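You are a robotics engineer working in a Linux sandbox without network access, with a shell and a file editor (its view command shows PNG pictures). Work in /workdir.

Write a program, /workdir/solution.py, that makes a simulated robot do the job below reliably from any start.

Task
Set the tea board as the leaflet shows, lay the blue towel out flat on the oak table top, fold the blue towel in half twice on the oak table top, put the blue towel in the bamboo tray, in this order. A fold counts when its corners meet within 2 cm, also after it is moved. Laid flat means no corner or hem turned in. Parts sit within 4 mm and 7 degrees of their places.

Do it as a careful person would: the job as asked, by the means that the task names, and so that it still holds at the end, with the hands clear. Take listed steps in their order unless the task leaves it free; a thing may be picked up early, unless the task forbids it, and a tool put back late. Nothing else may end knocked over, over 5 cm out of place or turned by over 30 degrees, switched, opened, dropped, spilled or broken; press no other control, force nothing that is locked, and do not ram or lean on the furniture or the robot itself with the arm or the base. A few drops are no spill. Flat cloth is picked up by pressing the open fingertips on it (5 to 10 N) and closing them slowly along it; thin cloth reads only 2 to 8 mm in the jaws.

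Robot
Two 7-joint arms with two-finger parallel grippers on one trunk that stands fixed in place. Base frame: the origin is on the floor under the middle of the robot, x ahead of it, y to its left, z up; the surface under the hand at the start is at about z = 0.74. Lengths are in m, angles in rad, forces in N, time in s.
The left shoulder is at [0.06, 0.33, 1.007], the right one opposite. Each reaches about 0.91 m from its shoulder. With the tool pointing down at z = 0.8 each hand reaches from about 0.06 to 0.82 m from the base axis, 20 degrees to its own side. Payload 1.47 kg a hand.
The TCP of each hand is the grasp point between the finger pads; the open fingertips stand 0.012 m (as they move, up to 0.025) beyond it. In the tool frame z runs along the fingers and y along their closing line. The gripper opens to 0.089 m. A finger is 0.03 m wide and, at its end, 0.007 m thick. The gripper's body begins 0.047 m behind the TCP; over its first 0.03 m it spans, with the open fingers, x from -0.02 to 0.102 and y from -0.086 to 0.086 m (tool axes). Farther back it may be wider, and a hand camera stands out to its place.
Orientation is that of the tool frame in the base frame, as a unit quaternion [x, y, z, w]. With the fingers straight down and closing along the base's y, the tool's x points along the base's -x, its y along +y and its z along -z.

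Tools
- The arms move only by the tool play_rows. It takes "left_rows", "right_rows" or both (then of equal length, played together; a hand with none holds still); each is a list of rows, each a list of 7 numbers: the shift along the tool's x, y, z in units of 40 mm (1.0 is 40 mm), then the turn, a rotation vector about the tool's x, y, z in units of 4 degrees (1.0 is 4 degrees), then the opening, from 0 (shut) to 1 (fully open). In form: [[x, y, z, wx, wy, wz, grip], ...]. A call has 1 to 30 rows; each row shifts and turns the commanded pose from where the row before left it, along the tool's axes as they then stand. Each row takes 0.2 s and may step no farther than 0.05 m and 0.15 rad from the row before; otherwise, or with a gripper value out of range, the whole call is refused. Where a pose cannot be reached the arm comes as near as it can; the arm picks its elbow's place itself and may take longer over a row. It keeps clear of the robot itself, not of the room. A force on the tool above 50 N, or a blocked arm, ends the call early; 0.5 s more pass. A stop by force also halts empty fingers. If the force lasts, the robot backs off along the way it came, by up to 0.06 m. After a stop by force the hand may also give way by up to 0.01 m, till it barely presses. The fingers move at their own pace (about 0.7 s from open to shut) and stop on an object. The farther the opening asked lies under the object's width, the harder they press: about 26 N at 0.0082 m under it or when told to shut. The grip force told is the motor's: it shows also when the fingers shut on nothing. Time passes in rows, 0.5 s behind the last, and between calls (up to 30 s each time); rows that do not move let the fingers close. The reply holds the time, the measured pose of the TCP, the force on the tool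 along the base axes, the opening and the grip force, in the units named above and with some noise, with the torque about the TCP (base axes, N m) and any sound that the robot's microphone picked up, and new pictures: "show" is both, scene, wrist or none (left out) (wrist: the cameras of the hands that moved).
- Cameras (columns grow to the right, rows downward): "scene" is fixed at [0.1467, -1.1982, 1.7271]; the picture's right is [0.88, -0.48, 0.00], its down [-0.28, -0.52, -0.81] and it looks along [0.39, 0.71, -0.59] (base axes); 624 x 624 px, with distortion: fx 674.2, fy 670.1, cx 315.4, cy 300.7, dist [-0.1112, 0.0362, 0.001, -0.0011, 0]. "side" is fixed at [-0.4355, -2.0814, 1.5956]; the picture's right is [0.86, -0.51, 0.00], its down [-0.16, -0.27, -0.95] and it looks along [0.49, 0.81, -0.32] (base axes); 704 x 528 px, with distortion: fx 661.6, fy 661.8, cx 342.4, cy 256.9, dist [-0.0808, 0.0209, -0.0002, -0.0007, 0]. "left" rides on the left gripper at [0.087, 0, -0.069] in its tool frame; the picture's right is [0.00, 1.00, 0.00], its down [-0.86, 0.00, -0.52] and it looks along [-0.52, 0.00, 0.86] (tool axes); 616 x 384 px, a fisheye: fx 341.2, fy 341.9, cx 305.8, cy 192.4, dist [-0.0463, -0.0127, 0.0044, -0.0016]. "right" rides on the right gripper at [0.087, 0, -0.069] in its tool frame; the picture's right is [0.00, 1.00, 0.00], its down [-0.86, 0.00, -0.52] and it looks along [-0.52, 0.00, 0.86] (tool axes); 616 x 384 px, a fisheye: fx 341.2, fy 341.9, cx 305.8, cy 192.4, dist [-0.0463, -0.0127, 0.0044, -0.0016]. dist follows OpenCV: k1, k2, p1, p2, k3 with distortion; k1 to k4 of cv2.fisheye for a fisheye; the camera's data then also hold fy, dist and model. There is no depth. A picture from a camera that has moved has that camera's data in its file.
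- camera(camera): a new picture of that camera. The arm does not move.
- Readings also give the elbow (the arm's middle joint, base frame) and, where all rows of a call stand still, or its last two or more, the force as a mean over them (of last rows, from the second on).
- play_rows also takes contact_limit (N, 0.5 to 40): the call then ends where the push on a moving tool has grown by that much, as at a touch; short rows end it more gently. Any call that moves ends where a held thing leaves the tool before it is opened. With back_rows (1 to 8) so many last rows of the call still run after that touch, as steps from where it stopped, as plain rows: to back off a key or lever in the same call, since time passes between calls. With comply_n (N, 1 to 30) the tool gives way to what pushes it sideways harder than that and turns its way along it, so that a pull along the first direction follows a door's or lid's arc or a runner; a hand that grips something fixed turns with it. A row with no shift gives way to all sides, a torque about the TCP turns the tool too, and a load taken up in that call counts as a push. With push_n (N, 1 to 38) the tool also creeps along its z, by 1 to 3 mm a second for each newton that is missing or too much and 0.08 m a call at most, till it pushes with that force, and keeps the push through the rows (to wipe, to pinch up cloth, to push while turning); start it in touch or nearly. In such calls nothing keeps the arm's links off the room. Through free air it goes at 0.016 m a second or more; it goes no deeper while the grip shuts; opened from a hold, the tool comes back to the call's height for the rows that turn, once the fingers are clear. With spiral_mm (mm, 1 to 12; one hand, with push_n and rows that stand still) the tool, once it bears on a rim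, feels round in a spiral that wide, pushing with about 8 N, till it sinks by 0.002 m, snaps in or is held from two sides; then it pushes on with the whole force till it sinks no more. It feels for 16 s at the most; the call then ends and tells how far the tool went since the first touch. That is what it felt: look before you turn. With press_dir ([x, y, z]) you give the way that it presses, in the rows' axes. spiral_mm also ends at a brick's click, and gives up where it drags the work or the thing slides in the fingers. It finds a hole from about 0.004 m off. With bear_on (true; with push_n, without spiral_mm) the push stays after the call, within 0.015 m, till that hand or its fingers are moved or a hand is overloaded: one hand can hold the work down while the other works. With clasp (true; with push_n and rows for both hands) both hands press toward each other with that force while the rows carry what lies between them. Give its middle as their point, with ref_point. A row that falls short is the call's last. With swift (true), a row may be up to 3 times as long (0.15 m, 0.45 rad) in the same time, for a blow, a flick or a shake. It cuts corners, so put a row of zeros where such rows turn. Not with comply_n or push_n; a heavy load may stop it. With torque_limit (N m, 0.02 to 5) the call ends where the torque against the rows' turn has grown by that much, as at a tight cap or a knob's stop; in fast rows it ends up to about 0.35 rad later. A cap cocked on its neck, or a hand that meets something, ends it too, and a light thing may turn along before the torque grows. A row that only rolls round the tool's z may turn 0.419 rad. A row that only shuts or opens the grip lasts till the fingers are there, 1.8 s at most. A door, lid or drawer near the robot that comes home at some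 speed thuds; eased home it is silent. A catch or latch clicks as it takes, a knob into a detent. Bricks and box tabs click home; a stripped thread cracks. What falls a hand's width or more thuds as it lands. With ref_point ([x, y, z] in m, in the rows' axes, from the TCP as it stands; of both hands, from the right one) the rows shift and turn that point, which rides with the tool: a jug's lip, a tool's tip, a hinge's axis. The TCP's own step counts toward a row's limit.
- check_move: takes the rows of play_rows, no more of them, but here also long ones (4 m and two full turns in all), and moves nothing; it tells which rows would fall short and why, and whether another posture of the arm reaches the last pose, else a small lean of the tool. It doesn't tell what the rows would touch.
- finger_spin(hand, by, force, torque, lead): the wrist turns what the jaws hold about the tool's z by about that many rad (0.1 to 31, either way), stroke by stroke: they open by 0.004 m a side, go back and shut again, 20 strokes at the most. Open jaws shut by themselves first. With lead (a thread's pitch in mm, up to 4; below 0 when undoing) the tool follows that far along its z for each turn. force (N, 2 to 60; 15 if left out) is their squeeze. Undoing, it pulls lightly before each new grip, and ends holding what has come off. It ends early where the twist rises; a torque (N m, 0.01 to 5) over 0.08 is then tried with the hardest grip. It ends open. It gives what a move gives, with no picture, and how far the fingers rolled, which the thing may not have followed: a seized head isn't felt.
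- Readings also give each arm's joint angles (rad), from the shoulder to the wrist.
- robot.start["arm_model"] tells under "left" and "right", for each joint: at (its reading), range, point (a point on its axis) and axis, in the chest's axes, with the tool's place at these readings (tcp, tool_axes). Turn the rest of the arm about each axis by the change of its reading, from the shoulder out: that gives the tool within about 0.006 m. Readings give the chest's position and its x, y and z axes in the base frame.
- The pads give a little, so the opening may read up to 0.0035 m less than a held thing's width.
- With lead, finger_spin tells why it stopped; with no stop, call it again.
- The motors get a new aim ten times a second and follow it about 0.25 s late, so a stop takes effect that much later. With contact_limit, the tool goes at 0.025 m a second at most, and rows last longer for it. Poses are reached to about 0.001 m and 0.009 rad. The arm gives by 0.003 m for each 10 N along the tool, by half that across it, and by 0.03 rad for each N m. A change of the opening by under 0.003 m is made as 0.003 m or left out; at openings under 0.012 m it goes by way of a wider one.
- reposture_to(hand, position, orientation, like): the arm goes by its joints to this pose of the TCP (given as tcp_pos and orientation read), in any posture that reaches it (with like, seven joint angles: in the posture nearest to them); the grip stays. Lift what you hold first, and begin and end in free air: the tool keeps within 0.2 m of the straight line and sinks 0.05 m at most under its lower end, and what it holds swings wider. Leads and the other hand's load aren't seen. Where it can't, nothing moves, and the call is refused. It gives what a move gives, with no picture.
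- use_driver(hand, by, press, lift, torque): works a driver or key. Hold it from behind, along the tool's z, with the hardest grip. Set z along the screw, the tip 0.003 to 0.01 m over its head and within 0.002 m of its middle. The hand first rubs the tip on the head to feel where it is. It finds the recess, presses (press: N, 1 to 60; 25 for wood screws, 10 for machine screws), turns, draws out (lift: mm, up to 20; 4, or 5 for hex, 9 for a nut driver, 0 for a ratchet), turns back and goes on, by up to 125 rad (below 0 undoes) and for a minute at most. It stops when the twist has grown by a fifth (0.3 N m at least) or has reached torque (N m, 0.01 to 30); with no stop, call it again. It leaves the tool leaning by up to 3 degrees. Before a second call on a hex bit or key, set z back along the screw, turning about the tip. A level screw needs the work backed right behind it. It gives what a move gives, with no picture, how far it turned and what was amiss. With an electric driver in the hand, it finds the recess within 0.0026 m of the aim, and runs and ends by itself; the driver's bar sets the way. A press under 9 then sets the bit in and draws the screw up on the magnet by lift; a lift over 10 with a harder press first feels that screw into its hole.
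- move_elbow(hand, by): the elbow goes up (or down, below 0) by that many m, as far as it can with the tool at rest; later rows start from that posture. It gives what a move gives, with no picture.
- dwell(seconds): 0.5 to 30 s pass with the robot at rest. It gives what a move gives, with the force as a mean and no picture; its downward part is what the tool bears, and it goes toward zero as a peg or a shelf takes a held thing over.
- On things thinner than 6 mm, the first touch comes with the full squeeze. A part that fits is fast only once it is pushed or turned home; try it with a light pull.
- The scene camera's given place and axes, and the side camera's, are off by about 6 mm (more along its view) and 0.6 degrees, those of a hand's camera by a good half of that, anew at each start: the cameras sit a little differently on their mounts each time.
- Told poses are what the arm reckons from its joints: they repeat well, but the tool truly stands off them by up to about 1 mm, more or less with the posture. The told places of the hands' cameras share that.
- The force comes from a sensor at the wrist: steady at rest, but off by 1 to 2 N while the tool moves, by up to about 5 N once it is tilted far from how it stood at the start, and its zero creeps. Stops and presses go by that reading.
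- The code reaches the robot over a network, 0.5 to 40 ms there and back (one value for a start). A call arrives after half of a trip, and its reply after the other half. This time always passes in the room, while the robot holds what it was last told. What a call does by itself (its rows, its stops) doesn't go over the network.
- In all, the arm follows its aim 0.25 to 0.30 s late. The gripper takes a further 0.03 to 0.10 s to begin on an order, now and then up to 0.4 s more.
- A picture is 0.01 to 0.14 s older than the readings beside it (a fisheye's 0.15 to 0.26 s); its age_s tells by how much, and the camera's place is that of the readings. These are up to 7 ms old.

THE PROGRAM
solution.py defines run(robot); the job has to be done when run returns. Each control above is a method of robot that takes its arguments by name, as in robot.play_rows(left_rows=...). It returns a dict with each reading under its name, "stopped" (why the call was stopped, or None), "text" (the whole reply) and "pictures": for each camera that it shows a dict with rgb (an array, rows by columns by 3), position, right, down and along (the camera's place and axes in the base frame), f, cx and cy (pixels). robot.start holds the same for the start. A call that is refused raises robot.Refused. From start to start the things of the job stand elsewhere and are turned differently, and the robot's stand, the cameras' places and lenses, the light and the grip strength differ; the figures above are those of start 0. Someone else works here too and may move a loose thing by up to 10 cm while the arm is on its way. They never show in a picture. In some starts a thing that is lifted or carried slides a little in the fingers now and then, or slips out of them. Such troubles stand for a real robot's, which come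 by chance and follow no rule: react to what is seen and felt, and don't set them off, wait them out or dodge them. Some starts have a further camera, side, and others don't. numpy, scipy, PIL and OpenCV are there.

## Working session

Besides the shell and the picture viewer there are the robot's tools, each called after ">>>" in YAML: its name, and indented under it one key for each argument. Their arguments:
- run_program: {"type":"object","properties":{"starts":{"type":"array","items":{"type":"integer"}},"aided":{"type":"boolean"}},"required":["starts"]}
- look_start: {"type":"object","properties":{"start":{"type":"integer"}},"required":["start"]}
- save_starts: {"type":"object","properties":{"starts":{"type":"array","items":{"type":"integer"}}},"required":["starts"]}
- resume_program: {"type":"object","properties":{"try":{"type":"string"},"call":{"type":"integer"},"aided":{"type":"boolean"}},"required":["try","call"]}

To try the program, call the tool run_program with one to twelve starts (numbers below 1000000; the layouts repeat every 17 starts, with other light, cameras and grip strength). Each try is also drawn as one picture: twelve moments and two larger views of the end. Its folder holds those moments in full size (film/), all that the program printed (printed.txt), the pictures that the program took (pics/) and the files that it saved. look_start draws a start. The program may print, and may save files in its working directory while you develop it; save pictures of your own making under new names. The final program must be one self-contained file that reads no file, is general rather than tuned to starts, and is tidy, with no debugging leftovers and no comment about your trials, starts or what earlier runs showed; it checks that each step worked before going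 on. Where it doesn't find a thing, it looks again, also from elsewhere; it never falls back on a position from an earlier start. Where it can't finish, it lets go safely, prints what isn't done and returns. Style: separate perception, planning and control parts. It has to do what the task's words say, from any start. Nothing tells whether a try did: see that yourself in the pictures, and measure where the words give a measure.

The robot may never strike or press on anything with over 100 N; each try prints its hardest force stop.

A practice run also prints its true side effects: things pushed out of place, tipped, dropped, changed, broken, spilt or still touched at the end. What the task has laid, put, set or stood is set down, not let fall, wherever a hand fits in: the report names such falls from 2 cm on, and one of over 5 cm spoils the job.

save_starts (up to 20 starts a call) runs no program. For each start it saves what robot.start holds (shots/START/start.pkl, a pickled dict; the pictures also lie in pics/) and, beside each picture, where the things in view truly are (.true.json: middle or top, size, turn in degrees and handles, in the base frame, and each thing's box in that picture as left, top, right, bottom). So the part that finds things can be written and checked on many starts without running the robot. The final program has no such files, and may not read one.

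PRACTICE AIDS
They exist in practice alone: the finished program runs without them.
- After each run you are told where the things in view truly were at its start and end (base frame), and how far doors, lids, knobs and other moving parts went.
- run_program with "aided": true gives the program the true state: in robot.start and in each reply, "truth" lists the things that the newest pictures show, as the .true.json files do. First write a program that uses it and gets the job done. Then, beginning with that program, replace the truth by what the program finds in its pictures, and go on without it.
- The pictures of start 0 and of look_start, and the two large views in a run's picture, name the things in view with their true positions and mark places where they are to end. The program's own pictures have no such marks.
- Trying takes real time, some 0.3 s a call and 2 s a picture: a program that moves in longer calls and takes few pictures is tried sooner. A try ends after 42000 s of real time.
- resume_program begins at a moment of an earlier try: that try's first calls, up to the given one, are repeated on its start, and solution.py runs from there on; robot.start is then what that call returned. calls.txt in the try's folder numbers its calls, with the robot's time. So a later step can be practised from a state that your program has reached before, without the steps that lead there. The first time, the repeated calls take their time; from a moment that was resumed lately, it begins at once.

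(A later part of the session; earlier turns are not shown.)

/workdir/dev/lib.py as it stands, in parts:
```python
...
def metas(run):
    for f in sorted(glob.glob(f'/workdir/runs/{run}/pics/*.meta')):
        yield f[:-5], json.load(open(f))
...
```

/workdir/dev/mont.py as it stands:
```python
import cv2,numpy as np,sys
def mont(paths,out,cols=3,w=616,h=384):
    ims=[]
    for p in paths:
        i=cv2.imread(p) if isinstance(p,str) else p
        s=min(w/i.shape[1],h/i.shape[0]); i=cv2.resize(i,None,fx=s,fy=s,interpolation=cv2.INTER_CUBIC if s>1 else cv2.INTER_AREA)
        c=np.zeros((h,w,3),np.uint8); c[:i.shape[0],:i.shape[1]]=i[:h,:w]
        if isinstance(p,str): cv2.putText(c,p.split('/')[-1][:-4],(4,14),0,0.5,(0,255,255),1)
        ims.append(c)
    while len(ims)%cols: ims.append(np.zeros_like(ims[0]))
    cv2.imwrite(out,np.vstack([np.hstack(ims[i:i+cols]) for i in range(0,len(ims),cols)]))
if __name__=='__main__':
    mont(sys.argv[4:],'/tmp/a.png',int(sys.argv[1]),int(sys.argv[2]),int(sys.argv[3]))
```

>>> run_program:
  starts: [0,2,4,5,8,11,12,13]
  aided: true

```text
start 0: the program ran to its end; ended at 65 s after 43 calls; force stops 0; side effects: none; picture: runs/011_start0/film.png
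truly, at the start (base frame, m): tea board middle [0.66, -0.407, 0.748], turned -89.0 degrees; clay teapot middle [0.502, -0.495, 0.772], turned 179.0 degrees; tea infuser middle [0.403, -0.421, 0.759], turned -100.0 degrees; teapot lid middle [0.495, -0.362, 0.756], turned -91.0 degrees; tea cup middle [0.496, -0.182, 0.76], turned 107.0 degrees; tea cup middle [0.408, -0.296, 0.76], turned 3.0 degrees; tea cup middle [0.609, -0.19, 0.76], turned 135.0 degrees; tea cup middle [0.499, -0.28, 0.76], turned -60.0 degrees; blue towel middle [0.584, -0.027, 0.759], its own corners [[0.627, 0.016, 0.748], [0.61, -0.097, 0.741], [0.575, -0.031, 0.787], [0.605, 0.104, 0.741]], 29% lying open; oak table top top [0.665, -0.09, 0.74], turned -90.0 degrees; cloth tray top [0.48, 0.26, 0.745], turned -90.0 degrees; bamboo tray middle [0.48, 0.26, 0.751], turned -90.0 degrees; tea set leaflet middle [0.87, -0.343, 0.873], turned -87.0 degrees
truly, at the end (base frame, m): tea board middle [0.66, -0.407, 0.748], turned -89.0 degrees; clay teapot middle [0.502, -0.495, 0.772], turned 179.0 degrees; tea infuser middle [0.403, -0.421, 0.759], turned -100.0 degrees; teapot lid middle [0.495, -0.362, 0.756], turned -91.0 degrees; tea cup middle [0.496, -0.182, 0.76], turned 107.0 degrees; tea cup middle [0.408, -0.296, 0.76], turned 3.0 degrees; tea cup middle [0.609, -0.19, 0.76], turned 135.0 degrees; tea cup middle [0.499, -0.28, 0.76], turned -60.0 degrees; blue towel middle [0.585, -0.013, 0.758], its own corners [[0.637, 0.013, 0.741], [0.61, -0.097, 0.741], [0.553, 0.008, 0.77], [0.618, 0.113, 0.741]], 34% lying open; oak table top top [0.665, -0.09, 0.74], turned -90.0 degrees; cloth tray top [0.48, 0.26, 0.745], turned -90.0 degrees; bamboo tray middle [0.48, 0.26, 0.751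], turned -90.0 degrees

start 2: the program ran to its end; ended at 76 s after 43 calls; force stops 0; side effects: none; picture: runs/011_start2/film.png
truly, at the start (base frame, m): tea board middle [0.482, -0.299, 0.748], turned -89.0 degrees; clay teapot middle [0.297, -0.469, 0.772], turned -54.0 degrees; tea infuser middle [0.273, -0.253, 0.759], turned -122.0 degrees; teapot lid middle [0.305, -0.344, 0.756], turned -88.0 degrees; tea cup middle [0.198, -0.107, 0.76], turned -62.0 degrees; tea cup middle [0.443, -0.119, 0.76], turned 63.0 degrees; tea cup middle [0.278, -0.062, 0.76], turned 103.0 degrees; tea cup middle [0.342, -0.154, 0.76], turned -90.0 degrees; blue towel middle [0.38, 0.051, 0.759], its own corners [[0.415, 0.106, 0.749], [0.419, -0.016, 0.741], [0.364, -0.002, 0.757], [0.368, 0.187, 0.741]], 29% lying open; oak table top top [0.515, -0.04, 0.74], turned -90.0 degrees; cloth tray top [0.33, 0.31, 0.745], turned -90.0 degrees; bamboo tray middle [0.33, 0.31, 0.751], turned -90.0 degrees; tea set leaflet middle [0.707, -0.315, 0.873], turned -94.0 degrees
truly, at the end (base frame, m): tea board middle [0.482, -0.299, 0.748], turned -89.0 degrees; clay teapot middle [0.297, -0.469, 0.772], turned -54.0 degrees; tea infuser middle [0.273, -0.253, 0.759], turned -122.0 degrees; teapot lid middle [0.305, -0.344, 0.756], turned -88.0 degrees; tea cup middle [0.198, -0.107, 0.76], turned -62.0 degrees; tea cup middle [0.443, -0.119, 0.76], turned 63.0 degrees; tea cup middle [0.278, -0.062, 0.76], turned 103.0 degrees; tea cup middle [0.342, -0.154, 0.76], turned -90.0 degrees; blue towel middle [0.38, 0.055, 0.757], its own corners [[0.428, 0.109, 0.75], [0.418, -0.015, 0.741], [0.246, -0.01, 0.741], [0.402, 0.19, 0.741]], 37% lying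 open; oak table top top [0.515, -0.04, 0.74], turned -90.0 degrees; cloth tray top [0.33, 0.31, 0.745], turned -90.0 degrees; bamboo tray middle [0.33, 0.31, 0.751], turned -90.0 degrees; tea set leaflet middle [0.707, -0.315, 0.873], turned -94.0 degrees

start 4: the program ran to its end; ended at 71 s after 43 calls; force stops 0; side effects: none; picture: runs/011_start4/film.png
truly, at the start (base frame, m): tea board middle [0.55, -0.218, 0.748], turned -85.0 degrees; clay teapot middle [0.38, -0.404, 0.772], turned -16.0 degrees; tea infuser middle [0.306, -0.269, 0.759], turned -91.0 degrees; teapot lid middle [0.391, -0.273, 0.756], turned -101.0 degrees; tea cup middle [0.283, -0.054, 0.76], turned -82.0 degrees; tea cup middle [0.386, -0.04, 0.76], turned 117.0 degrees; tea cup middle [0.307, -0.181, 0.76], turned -143.0 degrees; tea cup middle [0.391, -0.184, 0.76], turned -125.0 degrees; blue towel middle [0.441, 0.11, 0.759], its own corners [[0.48, 0.161, 0.741], [0.463, 0.041, 0.741], [0.437, 0.128, 0.787], [0.421, 0.226, 0.741]], 26% lying open; oak table top top [0.565, 0.01, 0.74], turned -90.0 degrees; cloth tray top [0.38, 0.36, 0.745], turned -90.0 degrees; bamboo tray middle [0.38, 0.36, 0.751], turned -90.0 degrees; tea set leaflet middle [0.776, -0.229, 0.873], turned -88.0 degrees
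truly, at the end (base frame, m): tea board middle [0.55, -0.218, 0.748], turned -85.0 degrees; clay teapot middle [0.38, -0.404, 0.772], turned -16.0 degrees; tea infuser middle [0.306, -0.269, 0.759], turned -91.0 degrees; teapot lid middle [0.391, -0.273, 0.756], turned -101.0 degrees; tea cup middle [0.283, -0.054, 0.76], turned -82.0 degrees; tea cup middle [0.386, -0.04, 0.76], turned 117.0 degrees; tea cup middle [0.307, -0.181, 0.76], turned -143.0 degrees; tea cup middle [0.391, -0.184, 0.76], turned -125.0 degrees; blue towel middle [0.433, 0.119, 0.757], its own corners [[0.496, 0.168, 0.741], [0.463, 0.042, 0.741], [0.353, 0.164, 0.75], [0.406, 0.205, 0.742]], 30% lying open; oak table top top [0.565, 0.01, 0.74], turned -90.0 degrees; cloth tray top [0.38, 0.36, 0.745], turned -90.0 degrees; bamboo tray middle [0.38, 0.36, 0.751], turned -90.0 degrees

start 5: the program ran to its end; ended at 68 s after 43 calls; force stops 0; side effects: none; picture: runs/011_start5/film.png
truly, at the start (base frame, m): tea board middle [0.508, -0.208, 0.748], turned -89.0 degrees; clay teapot middle [0.331, -0.415, 0.772], turned -112.0 degrees; tea infuser middle [0.248, -0.252, 0.759], turned -52.0 degrees; teapot lid middle [0.305, -0.147, 0.756], turned 81.0 degrees; tea cup middle [0.213, -0.045, 0.76], turned 28.0 degrees; tea cup middle [0.328, -0.036, 0.76], turned -83.0 degrees; tea cup middle [0.35, -0.261, 0.76], turned -89.0 degrees; tea cup middle [0.427, -0.02, 0.76], turned -134.0 degrees; blue towel middle [0.429, 0.145, 0.757], its own corners [[0.466, 0.195, 0.745], [0.459, 0.072, 0.741], [0.281, 0.133, 0.741], [0.445, 0.275, 0.741]], 34% lying open; oak table top top [0.515, 0.06, 0.74], turned -90.0 degrees; cloth tray top [0.33, 0.41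, 0.745], turned -90.0 degrees; tea set leaflet middle [0.714, -0.14, 0.873], turned -89.0 degrees; bamboo tray middle [0.33, 0.41, 0.751], turned -90.0 degrees
truly, at the end (base frame, m): tea board middle [0.508, -0.208, 0.748], turned -89.0 degrees; clay teapot middle [0.331, -0.415, 0.772], turned -112.0 degrees; tea infuser middle [0.248, -0.252, 0.759], turned -52.0 degrees; teapot lid middle [0.305, -0.147, 0.756], turned 81.0 degrees; tea cup middle [0.213, -0.045, 0.76], turned 28.0 degrees; tea cup middle [0.328, -0.036, 0.76], turned -83.0 degrees; tea cup middle [0.35, -0.261, 0.76], turned -89.0 degrees; tea cup middle [0.427, -0.02, 0.76], turned -134.0 degrees; blue towel middle [0.431, 0.154, 0.756], its own corners [[0.489, 0.201, 0.744], [0.459, 0.072, 0.741], [0.279, 0.129, 0.741], [0.466, 0.291, 0.741]], 39% lying open; oak table top top [0.515, 0.06, 0.74], turned -90.0 degrees; cloth tray top [0.33, 0.41, 0.745], turned -90.0 degrees; bamboo tray middle [0.33, 0.41, 0.751], turned -90.0 degrees

start 8: the program ran to its end; ended at 63 s after 43 calls; force stops 0; side effects: none; picture: runs/011_start8/film.png
truly, at the start (base frame, m): tea board middle [0.548, -0.4, 0.748], turned 90.0 degrees; clay teapot middle [0.337, -0.476, 0.772], turned -87.0 degrees; tea infuser middle [0.294, -0.276, 0.759], turned -92.0 degrees; teapot lid middle [0.437, -0.595, 0.756], turned 72.0 degrees; tea cup middle [0.452, -0.138, 0.76], turned -83.0 degrees; tea cup middle [0.377, -0.126, 0.76], turned -66.0 degrees; tea cup middle [0.299, -0.184, 0.76], turned 99.0 degrees; tea cup middle [0.402, -0.312, 0.76], turned 42.0 degrees; blue towel middle [0.433, 0.002, 0.76], its own corners [[0.466, 0.054, 0.746], [0.467, -0.063, 0.741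], [0.454, -0.002, 0.799], [0.426, 0.123, 0.742]], 24% lying open; oak table top top [0.565, -0.09, 0.74], turned -90.0 degrees; cloth tray top [0.38, 0.26, 0.745], turned -90.0 degrees; bamboo tray middle [0.38, 0.26, 0.751], turned -90.0 degrees; tea set leaflet middle [0.748, -0.289, 0.873], turned -91.0 degrees
truly, at the end (base frame, m): tea board middle [0.548, -0.4, 0.748], turned 90.0 degrees; clay teapot middle [0.337, -0.476, 0.772], turned -87.0 degrees; tea infuser middle [0.294, -0.276, 0.759], turned -92.0 degrees; teapot lid middle [0.437, -0.595, 0.756], turned 72.0 degrees; tea cup middle [0.452, -0.138, 0.76], turned -83.0 degrees; tea cup middle [0.377, -0.126, 0.76], turned -66.0 degrees; tea cup middle [0.299, -0.184, 0.76], turned 99.0 degrees; tea cup middle [0.402, -0.312, 0.76], turned 42.0 degrees; blue towel middle [0.428, 0.029, 0.757], its own corners [[0.49, 0.048, 0.741], [0.466, -0.062, 0.742], [0.351, 0.093, 0.759], [0.459, 0.145, 0.741]], 31% lying open; oak table top top [0.565, -0.09, 0.74], turned -90.0 degrees; cloth tray top [0.38, 0.26, 0.745], turned -90.0 degrees; bamboo tray middle [0.38, 0.26, 0.751], turned -90.0 degrees; tea set leaflet middle [0.748, -0.289, 0.873], turned -91.0 degrees

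start 11: the program ran to its end; ended at 72 s after 43 calls; force stops 0; side effects: none; picture: runs/011_start11/film.png
truly, at the start (base frame, m): tea board middle [0.5, -0.287, 0.748], turned 97.0 degrees; clay teapot middle [0.281, -0.516, 0.772], turned 70.0 degrees; tea infuser middle [0.239, -0.334, 0.759], turned 85.0 degrees; teapot lid middle [0.354, -0.351, 0.756], turned -90.0 degrees; tea cup middle [0.261, -0.15, 0.76], turned 12.0 degrees; tea cup middle [0.337, -0.133, 0.76], turned -168.0 degrees; tea cup middle [0.262, -0.248, 0.76], turned -119.0 degrees; tea cup middle [0.34, -0.213, 0.76], turned -102.0 degrees; blue towel middle [0.436, 0.038, 0.759], its own corners [[0.464, 0.083, 0.744], [0.454, -0.038, 0.741], [0.412, 0.01, 0.745], [0.437, 0.153, 0.741]], 26% lying open; oak table top top [0.515, -0.04, 0.74], turned -90.0 degrees; cloth tray top [0.33, 0.31, 0.745], turned -90.0 degrees; bamboo tray middle [0.33, 0.31, 0.751], turned -90.0 degrees; tea set leaflet middle [0.715, -0.278, 0.873], turned -90.0 degrees
truly, at the end (base frame, m): tea board middle [0.5, -0.287, 0.748], turned 97.0 degrees; clay teapot middle [0.281, -0.516, 0.772], turned 70.0 degrees; tea infuser middle [0.239, -0.334, 0.759], turned 85.0 degrees; teapot lid middle [0.354, -0.351, 0.756], turned -90.0 degrees; tea cup middle [0.261, -0.15, 0.76], turned 12.0 degrees; tea cup middle [0.337, -0.133, 0.76], turned -168.0 degrees; tea cup middle [0.262, -0.248, 0.76], turned -119.0 degrees; tea cup middle [0.34, -0.213, 0.76], turned -102.0 degrees; blue towel middle [0.43, 0.056, 0.756], its own corners [[0.48, 0.079, 0.741], [0.454, -0.038, 0.742], [0.289, 0.061, 0.741], [0.442, 0.179, 0.741]], 34% lying open; oak table top top [0.515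, -0.04, 0.74], turned -90.0 degrees; cloth tray top [0.33, 0.31, 0.745], turned -90.0 degrees; bamboo tray middle [0.33, 0.31, 0.751], turned -90.0 degrees; tea set leaflet middle [0.715, -0.278, 0.873], turned -90.0 degrees

start 12: the program ran to its end; ended at 65 s after 43 calls; force stops 0; side effects: none; picture: runs/011_start12/film.png
truly, at the start (base frame, m): tea board middle [0.546, -0.232, 0.748], turned -85.0 degrees; clay teapot middle [0.367, -0.371, 0.772], turned -85.0 degrees; tea infuser middle [0.277, -0.264, 0.759], turned -61.0 degrees; teapot lid middle [0.413, -0.258, 0.756], turned -92.0 degrees; tea cup middle [0.42, -0.047, 0.76], turned -101.0 degrees; tea cup middle [0.341, -0.461, 0.76], turned 178.0 degrees; tea cup middle [0.302, -0.091, 0.76], turned -178.0 degrees; tea cup middle [0.392, -0.158, 0.76], turned -36.0 degrees; blue towel middle [0.477, 0.09, 0.759], its own corners [[0.501, 0.146, 0.742], [0.5, 0.023, 0.741], [0.484, 0.109, 0.789], [0.485, 0.216, 0.741]], 27% lying open; oak table top top [0.565, 0.01, 0.74], turned -90.0 degrees; cloth tray top [0.38, 0.36, 0.745], turned -90.0 degrees; bamboo tray middle [0.38, 0.36, 0.751], turned -90.0 degrees; tea set leaflet middle [0.764, -0.211, 0.873], turned -94.0 degrees
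truly, at the end (base frame, m): tea board middle [0.546, -0.232, 0.748], turned -85.0 degrees; clay teapot middle [0.367, -0.371, 0.772], turned -85.0 degrees; tea infuser middle [0.277, -0.264, 0.759], turned -61.0 degrees; teapot lid middle [0.413, -0.258, 0.756], turned -92.0 degrees; tea cup middle [0.42, -0.047, 0.76], turned -101.0 degrees; tea cup middle [0.341, -0.461, 0.76], turned 178.0 degrees; tea cup middle [0.302, -0.091, 0.76], turned -178.0 degrees; tea cup middle [0.392, -0.158, 0.76], turned -36.0 degrees; blue towel middle [0.476, 0.093, 0.757], its own corners [[0.503, 0.146, 0.743], [0.5, 0.023, 0.741], [0.474, 0.116, 0.772], [0.501, 0.226, 0.741]], 29% lying open; oak table top top [0.565, 0.01, 0.74], turned -90.0 degrees; cloth tray top [0.38, 0.36, 0.745], turned -90.0 degrees; bamboo tray middle [0.38, 0.36, 0.751], turned -90.0 degrees

start 13: the program ran to its end; ended at 57 s after 43 calls; force stops 0; side effects: none; picture: runs/011_start13/film.png
truly, at the start (base frame, m): tea board middle [0.636, -0.327, 0.748], turned -90.0 degrees; clay teapot middle [0.44, -0.492, 0.772], turned 136.0 degrees; tea infuser middle [0.401, -0.34, 0.759], turned -84.0 degrees; teapot lid middle [0.501, -0.28, 0.756], turned -84.0 degrees; tea cup middle [0.411, -0.169, 0.76], turned 63.0 degrees; tea cup middle [0.561, -0.086, 0.76], turned 121.0 degrees; tea cup middle [0.364, -0.246, 0.76], turned -100.0 degrees; tea cup middle [0.489, -0.197, 0.76], turned -83.0 degrees; blue towel middle [0.542, 0.053, 0.757], its own corners [[0.578, 0.115, 0.745], [0.584, -0.014, 0.741], [0.414, -0.001, 0.741], [0.52, 0.179, 0.741]], 31% lying open; oak table top top [0.665, -0.04, 0.74], turned -90.0 degrees; cloth tray top [0.48, 0.31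, 0.745], turned -90.0 degrees; bamboo tray middle [0.48, 0.31, 0.751], turned -90.0 degrees
truly, at the end (base frame, m): tea board middle [0.636, -0.327, 0.748], turned -90.0 degrees; clay teapot middle [0.44, -0.492, 0.772], turned 136.0 degrees; tea infuser middle [0.401, -0.34, 0.759], turned -84.0 degrees; teapot lid middle [0.501, -0.28, 0.756], turned -84.0 degrees; tea cup middle [0.411, -0.169, 0.76], turned 63.0 degrees; tea cup middle [0.561, -0.086, 0.76], turned 121.0 degrees; tea cup middle [0.364, -0.246, 0.76], turned -100.0 degrees; tea cup middle [0.489, -0.197, 0.76], turned -83.0 degrees; blue towel middle [0.54, 0.062, 0.757], its own corners [[0.591, 0.118, 0.744], [0.584, -0.014, 0.741], [0.409, 0.001, 0.741], [0.553, 0.193, 0.741]], 36% lying open; oak table top top [0.665, -0.04, 0.74], turned -90.0 degrees; cloth tray top [0.486, 0.303, 0.745], turned -91.0 degrees; bamboo tray middle [0.486, 0.303, 0.751], turned -91.0 degrees
```

```bash
cd /workdir; for d in runs/011*; do echo $d; cat $d/log.txt; done; cat runs/011_start0/trace.txt | cut -c1-200 | head -30
python3 - <<'E'
exec(open('/workdir/dev/lib.py').read())
rows=[]
for s in (0,2,4,5):
    fs=[f for f,m in metas(f'011_start{s}')]
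    for n in range(2):
        rows.append(np.hstack([cv2.imread(f+'.png')[70:330,130:480] for f in fs[5*n+1:5*n+5]]))
cv2.imwrite('/tmp/a.png',np.vstack(rows[:6]))
E
```

```text
runs/011_start0
pd 0.028 0.03 aim [28.  0.  0.] closed [34.  3. -1.] 0.0 lifted [38.  5. 59.] 0.0 after [7. 8. 0.]
ad 0.008 0.03 aim [-0. -8.  0.] closed [-0. -0. -1.] 0.002 lifted [-1. -0. -0.] 0.002 after [9. 1. 0.]
ph 0.02 0.03 aim [-16. -20.   0.] closed [-15.  -3.   1.] 0.0024 lifted [-14.  -1.   5.] 0.0024 after [-3.  0.  0.]
empty 0.0 20.6
real 408.45854353904724
runs/011_start11
ph 0.008 0.03 aim [-16.  -8.   0.] closed [-20.  -0.   1.] 0.0036 lifted [-20.   6.  23.] 0.0028 after [-1.  5.  0.]
ph 0.02 0.03 aim [-16. -20.   0.] closed [-15. -18.   3.] 0.004 lifted [-9. 10. 35.] 0.0024 after [-23. -25.   0.]
ah 0.012 0.03 aim [ 12. -23.   0.] closed [ 19. -28.  -0.] 0.0032 lifted [ 32. -42.  11.] 0.002 after [29. 46.  0.]
empty 0.0 22.3
real 553.783233165741
runs/011_start12
pd 0.014 0.035 aim [14.  0.  0.] closed [18.  0. -0.] 0.0 lifted [21.  5. 61.] 0.0 after [6. 5. 0.]
ah 0.02 0.02 aim [ 20. -18.   0.] closed [ 21. -20.   0.] 0.0 lifted [ 27. -20.  60.] 0.0 after [4. 5. 0.]
pd 0.02 0.02 aim [20. -0.  0.] closed [22.  2. -0.] 0.0 lifted [22.  7. 61.] 0.0 after [6. 0. 0.]
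empty 0.0 20.5
real 364.01273131370544
runs/011_start13
ad 0.012 0.05 aim [  0. -12.   0.] closed [22. -0.  0.] 0.0027 lifted [22. -1.  0.] 0.0024 after [25.  6.  0.]
ph 0.012 0.05 aim [-16. -12.   0.] closed [-13.  -0.  -2.] 0.0032 lifted [-13.   0.  -2.] 0.0032 after [5. 9. 0.]
ad 0.008 0.03 aim [ 0. -8.  0.] closed [-1. -7. 21.] 0.0 lifted [ 1. -9. 60.] 0.0 after [ 3. -1.  0.]
empty 0.0 22.5
real 353.88371300697327
runs/011_start2
ad 0.022 0.03 aim [ -0. -22.   0.] closed [ 5. -9.  1.] 0.0024 lifted [ 5. -5.  8.] 0.0024 after [ 8. -4.  0.]
ph 0.008 0.03 aim [-16.  -8.   0.] closed [-16.  -3.   0.] 0.0032 lifted [-7. -7. 10.] 0.0024 after [14.  3.  0.]
ah 0.02 0.02 aim [ 20. -18.   0.] closed [ 23. -14.  -3.] 0.0 lifted [ 33. -17.  62.] 0.0 after [12.  4.  0.]
empty 0.0 22.7
real 508.7169394493103
runs/011_start4
ah 0.012 0.03 aim [ 12. -23.   0.] closed [ 20. -23.  -6.] 0.0066 lifted [ 11. -20.  16.] 0.002 after [  5. -10.   0.]
pd 0.014 0.035 aim [14.  0.  0.] closed [16. -9.  0.] 0.0 lifted [14. -6. 60.] 0.0 after [-1.  1.  1.]
ph 0.012 0.05 aim [-16. -12.   0.] closed [-18.   4.   2.] 0.0027 lifted [-32.   3.  15.] 0.0027 after [-19. -12.   1.]
empty 0.0 21.5
real 489.8648691177368
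runs/011_start5
pd 0.02 0.02 aim [20.  0.  0.] closed [20.  6. -0.] 0.0 lifted [25.  9. 61.] 0.0 after [7. 3. 0.]
ad 0.012 0.05 aim [ -0. -12.   0.] closed [ 1. -1.  0.] 0.002 lifted [-0. -0. -1.] 0.002 after [10.  2.  0.]
pd 0.028 0.03 aim [28.  0.  0.] closed [31. -3.  0.] 0.0012 lifted [28. -3. 12.] 0.0012 after [ 4. 11.  0.]
empty 0.0 21.5
real 413.3925108909607
runs/011_start8
ad 0.008 0.03 aim [-0. -8.  0.] closed [-0. -0. -8.] 0.0012 lifted [-0. -0. -9.] 0.0012 after [ 8.  7. 10.]
ah 0.006 0.03 aim [  6. -23.   0.] closed [ 10. -11.   0.] 0.0019 lifted [  6. -12.  14.] 0.0019 after [11. 12.  3.]
ad 0.022 0.03 aim [  0. -22.   0.] closed [ 6. -9.  1.] 0.0024 lifted [  8. -11.   5.] 0.0024 after [14.  3.  0.]
empty 0.0 21.3
real 427.94386291503906
1 t=1.5 real=5 _run_module_as_main/_run_code/reposture  | l [0.3598, 0.3303, 1.0397] F[0.2, 0.3, 0.0] op0.0889 ff0 q 0.5 -0.7 -0.4 2.4 -0.2 1.4 -2.7
        towel [[0.627, 0.016, 0.748], [0.61, -0.097, 0.741], [0.575, -0.031, 0.787], [0.605, 0.104, 0.741]] open 0.29 top 0.800
2 t=3.2 real=11 _run_module_as_main/_run_code/reposture  | r [0.3599, -0.3305, 1.0395] F[0.1, -0.2, 0.0] op0.0889 ff0 q 0.5 -0.7 -0.3 2.4 -0.2 1.4 -2.7
        towel [[0.627, 0.016, 0.748], [0.61, -0.097, 0.741], [0.575, -0.031, 0.787], [0.605, 0.104, 0.741]] open 0.29 top 0.800
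3 t=9.2 real=25 _run_code/look_from/travel  | l [0.604, 0.1049, 0.8926] F[0.1, 0.2, 0.2] op0.0299 ff0 q 0.4 0.3 0.0 2.0 -0.2 0.6 0.6
        towel [[0.627, 0.016, 0.748], [0.61, -0.097, 0.741], [0.575, -0.031, 0.787], [0.605, 0.104, 0.741]] open 0.29 top 0.800
4 camera pics/005_left.png _run_code/look_from/view
5 t=12.5 real=37 _run_module_as_main/_run_code  | l [0.5936, 0.0779, 0.7848] F[0.1, 0.1, -0.1] op0.0297 ff0 q 0.5 0.6 -0.1 1.7 0.0 0.8 1.6
        towel [[0.627, 0.016, 0.748], [0.61, -0.097, 0.741], [0.575, -0.031, 0.787], [0.605, 0.104, 0.741]] open 0.29 top 0.800
6 t=14.2 real=49 _run_module_as_main/_run_code stopped in row 6 (left hand): the force on the tool changed by as much as was asked; the commanded pose now li | l [0.5935, 0.0789, 0.7661] F[0.3, 0.2, 1
        towel [[0.628, 0.016, 0.745], [0.61, -0.097, 0.741], [0.574, -0.029, 0.788], [0.606, 0.109, 0.741]] open 0.31 top 0.803
7 camera pics/009_left.png _run_module_as_main/_run_code/view
8 t=17.8 real=86 _run_module_as_main/_run_code/jaws  | l [0.5954, 0.078, 0.7654] F[-2.0, 0.9, 7.6] op0.0000 ff21 q 0.5 0.7 -0.1 1.7 0.0 0.8 1.6
        towel [[0.628, 0.016, 0.745], [0.61, -0.097, 0.741], [0.568, -0.022, 0.783], [0.612, 0.108, 0.741]] open 0.30 top 0.803
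9 camera pics/011_left.png _run_module_as_main/_run_code/view
10 t=19.3 real=97 _run_module_as_main/_run_code  | l [0.5927, 0.0789, 0.8249] F[0.1, 0.2, 0.0] op0.0000 ff21 q 0.5 0.6 -0.1 1.7 0.0 0.9 1.6
        towel [[0.628, 0.016, 0.745], [0.61, -0.097, 0.741], [0.568, -0.022, 0.784], [0.613, 0.112, 0.741]] open 0.32 top 0.803
11 camera pics/014_left.png _run_module_as_main/_run_code/view
12 t=20.4 real=105 _run_module_as_main/_run_code  | l [0.5935, 0.0782, 0.7725] F[0.0, -0.2, 0.5] op0.0000 ff21 q 0.5 0.6 -0.1 1.7 0.1 0.8 1.6
        towel [[0.628, 0.016, 0.745], [0.61, -0.097, 0.741], [0.568, -0.022, 0.784], [0.613, 0.112, 0.741]] open 0.32 top 0.803
13 t=22.2 real=119 _run_module_as_main/_run_code/jaws  | l [0.5932, 0.0782, 0.7722] F[0.0, 0.2, 0.1] op0.0299 ff0 q 0.5 0.6 -0.1 1.7 0.1 0.8 1.6
        towel [[0.628, 0.016, 0.745], [0.61, -0.097, 0.741], [0.568, -0.022, 0.784], [0.612, 0.112, 0.741]] open 0.32 top 0.803
14 t=23.3 real=127 _run_module_as_main/_run_code  | l [0.5936, 0.0783, 0.8202] F[-0.1, 0.3, 0.1] op0.0299 ff0 q 0.5 0.6 -0.1 1.7 0.0 0.9 1.6
        towel [[0.628, 0.016, 0.745], [0.61, -0.097, 0.741], [0.568, -0.022, 0.784], [0.612, 0.112, 0.741]] open 0.32 top 0.803
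15 camera pics/018_left.png _run_module_as_main/_run_code/view
16 t=27.4 real=139 _run_code/look_from/travel  | l [0.6099, 0.1118, 0.8902] F[-0.1, 0.2, 0.3] op0.0299 ff0 q 0.4 0.3 0.0 2.0 -0.2 0.6 0.6
        towel [[0.628, 0.016, 0.745], [0.61, -0.097, 0.741], [0.568, -0.022, 0.784], [0.612, 0.112, 0.741]] open 0.32 top 0.803
17 camera pics/021_left.png _run_code/look_from/view
18 t=30.0 real=147 _run_module_as_main/_run_code  | l [0.6073, 0.1055, 0.785] F[0.0, 0.1, -0.1] op0.0299 ff0 q 0.3 0.6 0.2 1.7 -0.1 0.8 -0.1
        towel [[0.628, 0.016, 0.745], [0.61, -0.097, 0.741], [0.568, -0.022, 0.784], [0.612, 0.112, 0.741]] open 0.32 top 0.803
```

View /tmp/a.png

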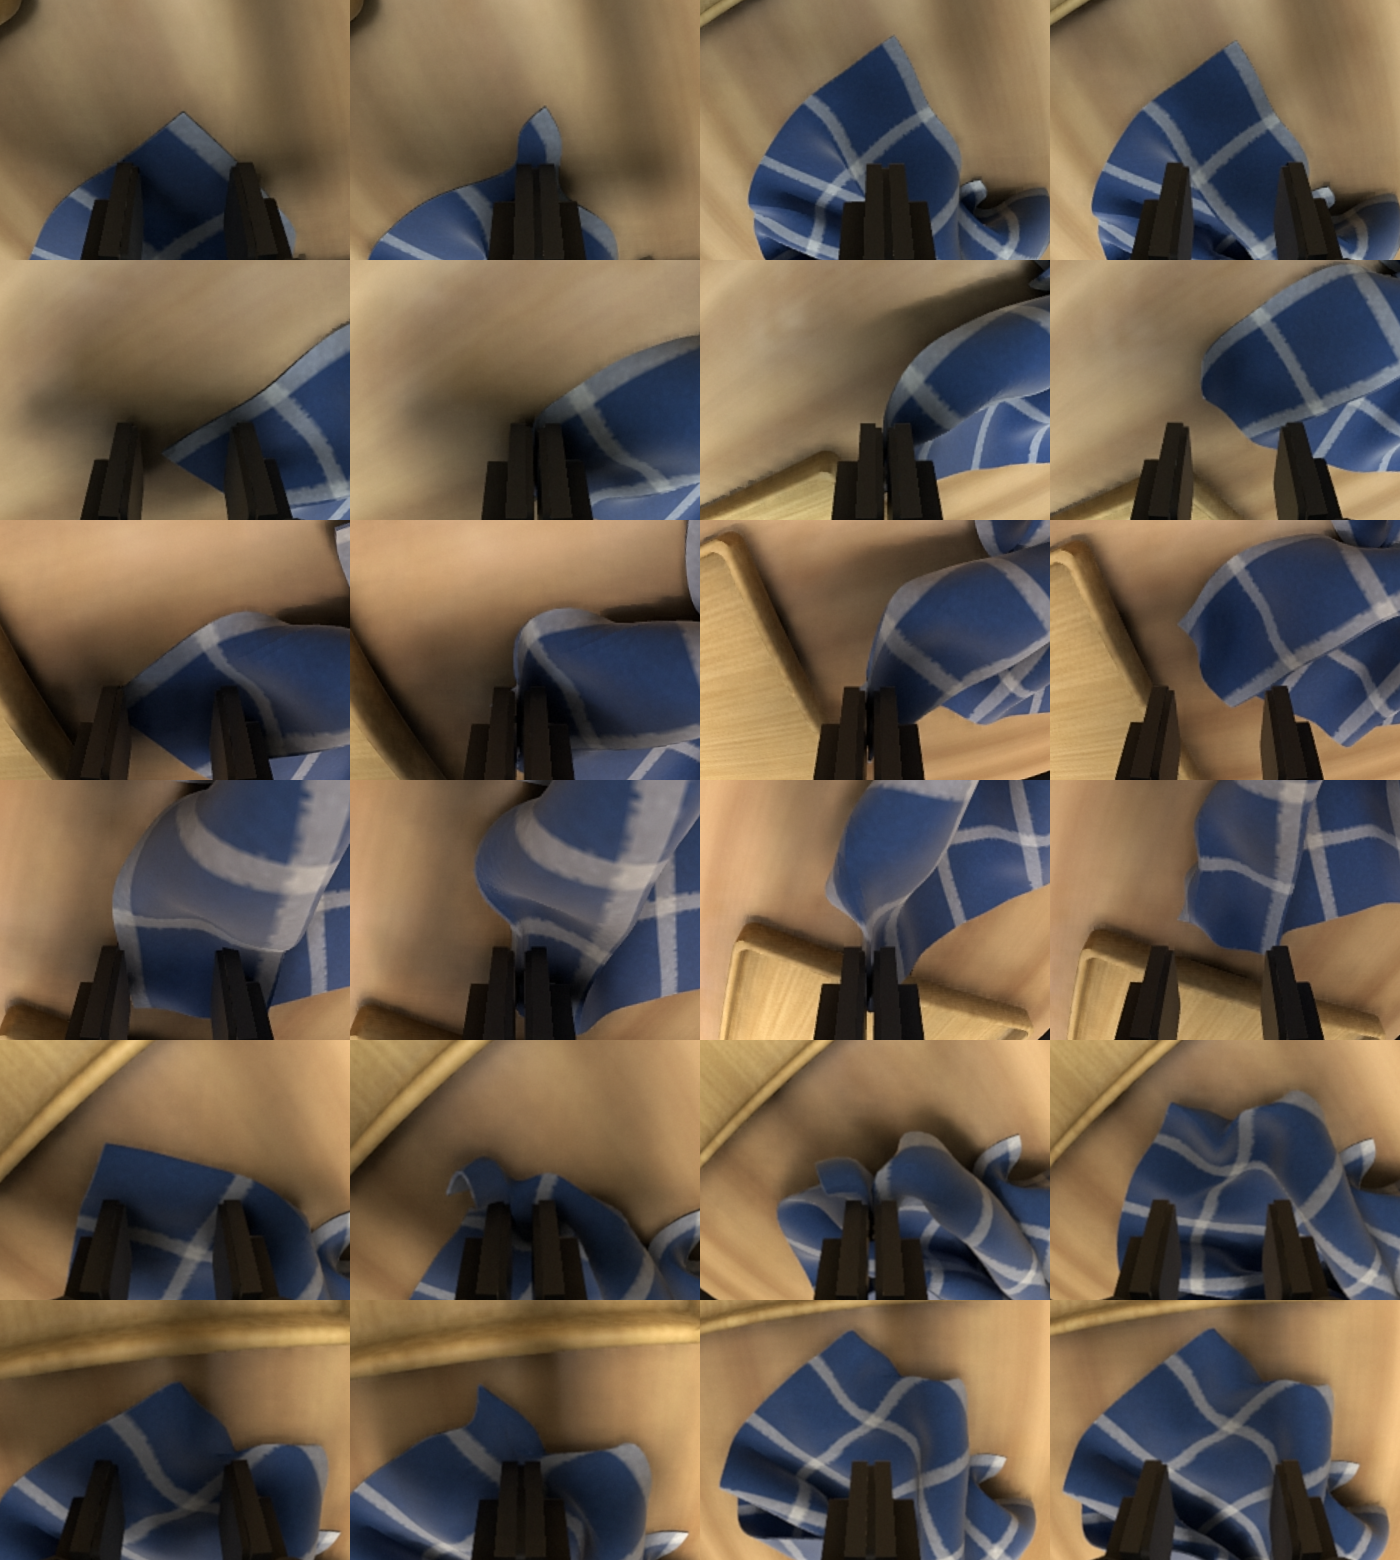

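```bash
cd /workdir; python3 - <<'E'
exec(open('/workdir/dev/lib.py').read())
rows=[]
for s,n in ((13,0),(13,1),(5,1),(4,2),(8,0),(11,0)):
    fs=[f for f,m in metas(f'011_start{s}')]
    rows.append(np.hstack([cv2.imread(f+'.png')[60:300,130:480] for f in fs[5*n+1:5*n+5]]+[cv2.imread(fs[min(5*n+5,14)]+'.png')[60:300,130:480]]))
cv2.imwrite('/tmp/a.png',np.vstack(rows[:6]))
E
```

```text
(no output)
```

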